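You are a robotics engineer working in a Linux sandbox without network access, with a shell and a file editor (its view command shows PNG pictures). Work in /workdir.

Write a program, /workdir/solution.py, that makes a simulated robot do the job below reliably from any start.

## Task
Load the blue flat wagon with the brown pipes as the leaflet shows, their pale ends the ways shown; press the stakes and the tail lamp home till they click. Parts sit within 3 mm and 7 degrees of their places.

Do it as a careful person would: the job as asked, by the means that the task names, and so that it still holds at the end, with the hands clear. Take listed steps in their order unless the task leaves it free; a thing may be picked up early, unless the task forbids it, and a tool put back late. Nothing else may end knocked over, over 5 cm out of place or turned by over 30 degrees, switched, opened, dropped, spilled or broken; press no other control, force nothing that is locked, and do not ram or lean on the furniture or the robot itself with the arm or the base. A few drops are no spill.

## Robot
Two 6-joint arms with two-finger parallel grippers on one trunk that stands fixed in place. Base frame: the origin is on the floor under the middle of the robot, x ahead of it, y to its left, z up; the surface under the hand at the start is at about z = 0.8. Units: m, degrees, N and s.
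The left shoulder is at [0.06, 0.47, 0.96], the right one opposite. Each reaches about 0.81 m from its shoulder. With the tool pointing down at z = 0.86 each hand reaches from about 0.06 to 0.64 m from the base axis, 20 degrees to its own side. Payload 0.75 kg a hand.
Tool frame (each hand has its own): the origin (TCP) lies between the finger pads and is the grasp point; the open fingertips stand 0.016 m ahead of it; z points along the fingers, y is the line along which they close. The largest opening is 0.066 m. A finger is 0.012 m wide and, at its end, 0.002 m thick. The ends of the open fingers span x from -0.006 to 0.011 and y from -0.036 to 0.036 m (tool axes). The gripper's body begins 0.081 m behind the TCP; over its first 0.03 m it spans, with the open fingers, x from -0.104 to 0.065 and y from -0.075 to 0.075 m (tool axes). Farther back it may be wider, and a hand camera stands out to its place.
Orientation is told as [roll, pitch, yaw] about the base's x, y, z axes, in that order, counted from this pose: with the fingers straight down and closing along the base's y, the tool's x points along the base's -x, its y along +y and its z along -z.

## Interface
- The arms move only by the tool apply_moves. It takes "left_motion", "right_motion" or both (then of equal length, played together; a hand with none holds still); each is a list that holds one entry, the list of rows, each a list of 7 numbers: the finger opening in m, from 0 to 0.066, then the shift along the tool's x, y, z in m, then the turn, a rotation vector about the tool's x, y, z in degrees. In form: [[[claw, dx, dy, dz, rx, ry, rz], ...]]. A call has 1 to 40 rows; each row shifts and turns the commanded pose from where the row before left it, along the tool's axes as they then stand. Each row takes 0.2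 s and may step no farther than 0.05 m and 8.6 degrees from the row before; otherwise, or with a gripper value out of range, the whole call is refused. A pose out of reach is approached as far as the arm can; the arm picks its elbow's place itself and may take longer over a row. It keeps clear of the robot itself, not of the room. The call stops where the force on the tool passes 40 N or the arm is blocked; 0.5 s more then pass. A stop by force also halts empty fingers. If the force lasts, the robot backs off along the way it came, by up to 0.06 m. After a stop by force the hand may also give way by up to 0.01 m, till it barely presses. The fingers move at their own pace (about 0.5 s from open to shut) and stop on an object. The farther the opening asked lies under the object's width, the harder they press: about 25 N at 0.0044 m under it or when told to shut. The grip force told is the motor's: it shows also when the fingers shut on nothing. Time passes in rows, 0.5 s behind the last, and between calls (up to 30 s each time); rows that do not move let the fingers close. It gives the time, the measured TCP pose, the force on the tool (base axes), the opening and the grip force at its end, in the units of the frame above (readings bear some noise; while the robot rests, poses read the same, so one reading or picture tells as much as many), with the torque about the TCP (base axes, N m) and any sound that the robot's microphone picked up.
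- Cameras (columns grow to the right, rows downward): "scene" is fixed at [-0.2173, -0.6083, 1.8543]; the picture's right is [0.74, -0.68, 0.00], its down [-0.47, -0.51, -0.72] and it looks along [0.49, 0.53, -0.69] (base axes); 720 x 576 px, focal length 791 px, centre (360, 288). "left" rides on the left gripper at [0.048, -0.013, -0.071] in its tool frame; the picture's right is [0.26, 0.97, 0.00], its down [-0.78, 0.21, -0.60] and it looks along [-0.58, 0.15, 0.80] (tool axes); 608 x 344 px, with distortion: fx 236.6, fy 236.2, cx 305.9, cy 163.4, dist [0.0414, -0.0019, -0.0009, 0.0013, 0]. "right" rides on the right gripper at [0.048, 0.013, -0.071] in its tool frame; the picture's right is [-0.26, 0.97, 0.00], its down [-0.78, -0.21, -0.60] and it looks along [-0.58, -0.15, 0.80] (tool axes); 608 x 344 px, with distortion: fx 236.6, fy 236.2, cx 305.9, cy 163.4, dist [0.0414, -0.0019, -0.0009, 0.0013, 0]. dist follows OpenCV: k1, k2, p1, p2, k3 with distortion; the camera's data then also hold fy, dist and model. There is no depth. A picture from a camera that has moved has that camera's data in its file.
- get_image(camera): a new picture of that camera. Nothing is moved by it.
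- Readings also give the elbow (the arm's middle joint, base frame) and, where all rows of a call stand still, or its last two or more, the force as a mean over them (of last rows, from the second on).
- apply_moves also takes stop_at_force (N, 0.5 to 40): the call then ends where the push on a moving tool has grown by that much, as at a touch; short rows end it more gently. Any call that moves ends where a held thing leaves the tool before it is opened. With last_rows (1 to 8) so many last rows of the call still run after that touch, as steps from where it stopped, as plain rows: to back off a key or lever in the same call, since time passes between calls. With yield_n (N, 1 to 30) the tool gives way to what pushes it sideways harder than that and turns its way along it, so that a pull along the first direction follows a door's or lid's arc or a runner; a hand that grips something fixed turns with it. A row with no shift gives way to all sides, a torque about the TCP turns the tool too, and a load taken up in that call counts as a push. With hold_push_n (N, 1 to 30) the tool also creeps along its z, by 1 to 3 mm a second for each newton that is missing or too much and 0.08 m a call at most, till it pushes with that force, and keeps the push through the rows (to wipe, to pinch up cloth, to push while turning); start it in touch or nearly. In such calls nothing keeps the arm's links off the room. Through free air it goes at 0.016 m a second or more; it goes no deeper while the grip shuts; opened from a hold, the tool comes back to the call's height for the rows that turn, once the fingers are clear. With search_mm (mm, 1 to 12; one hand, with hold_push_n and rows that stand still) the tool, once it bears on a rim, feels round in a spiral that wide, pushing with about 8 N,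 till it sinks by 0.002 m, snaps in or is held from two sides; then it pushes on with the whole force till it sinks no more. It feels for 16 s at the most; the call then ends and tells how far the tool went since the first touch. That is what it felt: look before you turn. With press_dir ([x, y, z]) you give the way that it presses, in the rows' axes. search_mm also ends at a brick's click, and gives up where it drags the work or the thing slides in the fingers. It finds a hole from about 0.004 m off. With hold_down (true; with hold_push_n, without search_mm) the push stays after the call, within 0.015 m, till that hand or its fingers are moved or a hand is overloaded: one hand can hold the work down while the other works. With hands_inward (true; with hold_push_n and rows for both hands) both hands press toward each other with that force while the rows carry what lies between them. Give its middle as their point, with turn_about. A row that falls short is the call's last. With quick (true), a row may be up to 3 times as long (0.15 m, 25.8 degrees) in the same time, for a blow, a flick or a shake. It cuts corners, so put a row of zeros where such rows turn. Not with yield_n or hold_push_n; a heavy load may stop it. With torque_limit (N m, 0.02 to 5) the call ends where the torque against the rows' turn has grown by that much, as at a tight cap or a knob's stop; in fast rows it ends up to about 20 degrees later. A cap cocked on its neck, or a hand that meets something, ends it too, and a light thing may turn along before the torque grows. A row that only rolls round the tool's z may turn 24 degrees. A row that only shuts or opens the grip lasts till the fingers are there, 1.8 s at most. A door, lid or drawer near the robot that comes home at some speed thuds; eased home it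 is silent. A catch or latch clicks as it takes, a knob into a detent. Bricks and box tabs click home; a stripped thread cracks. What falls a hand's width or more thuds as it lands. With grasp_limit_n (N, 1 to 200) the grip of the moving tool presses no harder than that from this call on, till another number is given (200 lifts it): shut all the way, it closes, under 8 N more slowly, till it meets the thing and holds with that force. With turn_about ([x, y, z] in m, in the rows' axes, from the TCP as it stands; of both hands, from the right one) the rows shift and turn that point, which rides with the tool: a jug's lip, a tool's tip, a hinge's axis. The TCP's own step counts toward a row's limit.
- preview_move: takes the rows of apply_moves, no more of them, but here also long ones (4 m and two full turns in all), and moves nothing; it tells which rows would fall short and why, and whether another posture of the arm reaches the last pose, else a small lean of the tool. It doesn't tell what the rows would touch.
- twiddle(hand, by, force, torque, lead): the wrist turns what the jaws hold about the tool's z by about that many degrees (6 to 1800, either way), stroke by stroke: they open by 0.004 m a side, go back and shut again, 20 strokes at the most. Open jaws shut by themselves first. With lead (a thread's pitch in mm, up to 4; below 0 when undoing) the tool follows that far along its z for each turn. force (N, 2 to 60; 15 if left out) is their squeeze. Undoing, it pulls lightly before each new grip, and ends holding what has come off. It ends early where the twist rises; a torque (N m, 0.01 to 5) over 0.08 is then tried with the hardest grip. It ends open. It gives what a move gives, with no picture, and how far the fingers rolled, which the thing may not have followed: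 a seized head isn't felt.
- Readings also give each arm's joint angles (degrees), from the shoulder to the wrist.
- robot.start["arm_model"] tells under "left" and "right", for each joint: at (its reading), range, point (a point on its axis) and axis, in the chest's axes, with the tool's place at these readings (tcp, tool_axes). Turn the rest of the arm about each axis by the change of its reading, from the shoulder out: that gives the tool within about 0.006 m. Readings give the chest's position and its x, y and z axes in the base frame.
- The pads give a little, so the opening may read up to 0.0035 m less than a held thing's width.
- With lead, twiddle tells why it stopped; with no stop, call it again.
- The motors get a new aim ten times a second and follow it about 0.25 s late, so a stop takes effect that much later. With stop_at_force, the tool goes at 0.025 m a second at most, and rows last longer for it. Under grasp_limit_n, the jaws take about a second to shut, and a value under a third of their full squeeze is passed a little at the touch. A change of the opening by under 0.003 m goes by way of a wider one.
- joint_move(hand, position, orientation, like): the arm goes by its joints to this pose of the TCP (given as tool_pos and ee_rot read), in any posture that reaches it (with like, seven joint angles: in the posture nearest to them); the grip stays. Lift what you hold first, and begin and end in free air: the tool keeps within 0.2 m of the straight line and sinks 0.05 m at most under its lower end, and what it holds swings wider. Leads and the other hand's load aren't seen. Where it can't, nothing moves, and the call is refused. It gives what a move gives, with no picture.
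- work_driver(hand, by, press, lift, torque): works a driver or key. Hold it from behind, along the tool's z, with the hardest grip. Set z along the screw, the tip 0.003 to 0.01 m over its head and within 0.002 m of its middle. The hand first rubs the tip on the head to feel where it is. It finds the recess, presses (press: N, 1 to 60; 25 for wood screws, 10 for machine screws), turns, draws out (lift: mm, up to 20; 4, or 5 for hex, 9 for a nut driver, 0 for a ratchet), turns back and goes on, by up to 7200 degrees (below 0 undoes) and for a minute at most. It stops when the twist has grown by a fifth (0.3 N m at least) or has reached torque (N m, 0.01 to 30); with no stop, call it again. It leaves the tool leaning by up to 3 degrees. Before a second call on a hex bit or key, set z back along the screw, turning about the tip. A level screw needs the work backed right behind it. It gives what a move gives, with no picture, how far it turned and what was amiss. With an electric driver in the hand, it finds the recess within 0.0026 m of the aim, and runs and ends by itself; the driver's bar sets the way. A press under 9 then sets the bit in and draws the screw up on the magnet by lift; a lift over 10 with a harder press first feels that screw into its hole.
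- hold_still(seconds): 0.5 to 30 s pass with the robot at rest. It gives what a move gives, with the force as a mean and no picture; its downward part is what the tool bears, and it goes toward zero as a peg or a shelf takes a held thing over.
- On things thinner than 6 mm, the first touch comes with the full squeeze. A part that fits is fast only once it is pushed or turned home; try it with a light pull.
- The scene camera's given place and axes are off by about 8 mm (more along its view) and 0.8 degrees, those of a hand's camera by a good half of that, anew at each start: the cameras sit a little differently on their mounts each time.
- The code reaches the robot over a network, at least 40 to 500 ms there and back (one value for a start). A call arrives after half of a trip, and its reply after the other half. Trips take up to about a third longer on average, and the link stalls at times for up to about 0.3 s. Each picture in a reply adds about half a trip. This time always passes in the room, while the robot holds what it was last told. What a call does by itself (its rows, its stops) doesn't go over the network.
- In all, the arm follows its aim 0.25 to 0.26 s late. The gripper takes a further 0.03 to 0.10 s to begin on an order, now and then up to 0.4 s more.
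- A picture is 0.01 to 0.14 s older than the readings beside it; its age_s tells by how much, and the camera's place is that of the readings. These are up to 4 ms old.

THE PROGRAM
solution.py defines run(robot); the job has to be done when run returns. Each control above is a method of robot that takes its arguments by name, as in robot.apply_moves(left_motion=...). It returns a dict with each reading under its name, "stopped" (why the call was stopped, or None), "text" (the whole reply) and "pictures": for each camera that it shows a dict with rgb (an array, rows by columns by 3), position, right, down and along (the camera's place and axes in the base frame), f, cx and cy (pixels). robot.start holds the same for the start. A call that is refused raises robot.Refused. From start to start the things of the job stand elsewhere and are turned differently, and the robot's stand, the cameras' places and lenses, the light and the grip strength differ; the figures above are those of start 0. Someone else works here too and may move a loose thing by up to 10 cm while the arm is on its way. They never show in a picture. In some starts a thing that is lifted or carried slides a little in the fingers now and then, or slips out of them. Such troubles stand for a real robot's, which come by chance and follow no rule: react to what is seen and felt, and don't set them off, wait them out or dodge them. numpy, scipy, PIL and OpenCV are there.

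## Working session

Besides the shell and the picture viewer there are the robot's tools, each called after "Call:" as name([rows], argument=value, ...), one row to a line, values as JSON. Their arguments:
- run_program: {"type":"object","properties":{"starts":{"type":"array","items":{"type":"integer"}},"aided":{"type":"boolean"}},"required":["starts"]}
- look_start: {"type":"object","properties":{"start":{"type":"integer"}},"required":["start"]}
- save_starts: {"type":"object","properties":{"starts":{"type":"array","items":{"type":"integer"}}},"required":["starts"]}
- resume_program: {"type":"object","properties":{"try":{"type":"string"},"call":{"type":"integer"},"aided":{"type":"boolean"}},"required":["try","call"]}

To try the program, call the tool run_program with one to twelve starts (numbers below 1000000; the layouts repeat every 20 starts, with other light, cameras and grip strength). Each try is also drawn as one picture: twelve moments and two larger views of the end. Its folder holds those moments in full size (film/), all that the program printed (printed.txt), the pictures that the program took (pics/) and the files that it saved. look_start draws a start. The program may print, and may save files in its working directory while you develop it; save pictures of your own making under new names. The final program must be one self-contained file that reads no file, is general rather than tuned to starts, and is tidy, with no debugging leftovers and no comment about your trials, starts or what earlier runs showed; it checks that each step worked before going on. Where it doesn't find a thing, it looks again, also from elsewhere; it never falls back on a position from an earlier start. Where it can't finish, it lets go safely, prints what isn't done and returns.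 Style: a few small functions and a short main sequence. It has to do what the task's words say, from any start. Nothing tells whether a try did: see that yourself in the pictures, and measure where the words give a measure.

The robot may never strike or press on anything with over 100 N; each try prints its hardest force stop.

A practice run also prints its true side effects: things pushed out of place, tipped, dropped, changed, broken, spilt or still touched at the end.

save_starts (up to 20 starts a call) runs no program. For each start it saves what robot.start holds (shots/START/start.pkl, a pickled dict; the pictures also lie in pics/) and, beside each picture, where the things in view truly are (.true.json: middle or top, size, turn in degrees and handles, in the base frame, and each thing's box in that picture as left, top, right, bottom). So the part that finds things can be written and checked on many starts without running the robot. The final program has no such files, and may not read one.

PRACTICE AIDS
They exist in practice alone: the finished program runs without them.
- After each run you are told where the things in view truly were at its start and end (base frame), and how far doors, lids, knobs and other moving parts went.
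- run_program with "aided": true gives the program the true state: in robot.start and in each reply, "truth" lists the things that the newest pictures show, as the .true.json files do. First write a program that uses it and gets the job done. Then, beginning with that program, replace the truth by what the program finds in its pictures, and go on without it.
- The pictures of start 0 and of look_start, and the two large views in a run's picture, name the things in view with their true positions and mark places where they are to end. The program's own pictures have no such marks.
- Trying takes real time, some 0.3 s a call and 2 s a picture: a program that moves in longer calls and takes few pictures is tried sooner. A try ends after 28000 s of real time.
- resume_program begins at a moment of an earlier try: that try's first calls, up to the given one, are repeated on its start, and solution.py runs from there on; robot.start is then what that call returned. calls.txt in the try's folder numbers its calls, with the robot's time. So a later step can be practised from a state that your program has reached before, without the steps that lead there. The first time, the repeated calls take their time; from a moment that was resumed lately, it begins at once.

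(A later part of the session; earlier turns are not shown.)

View /tmp/c.png

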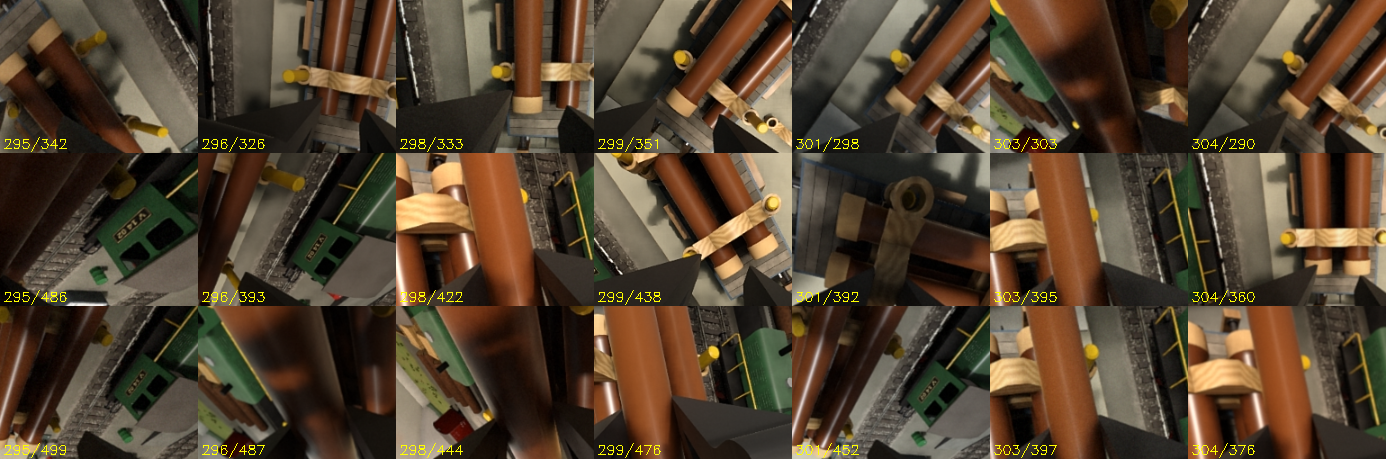

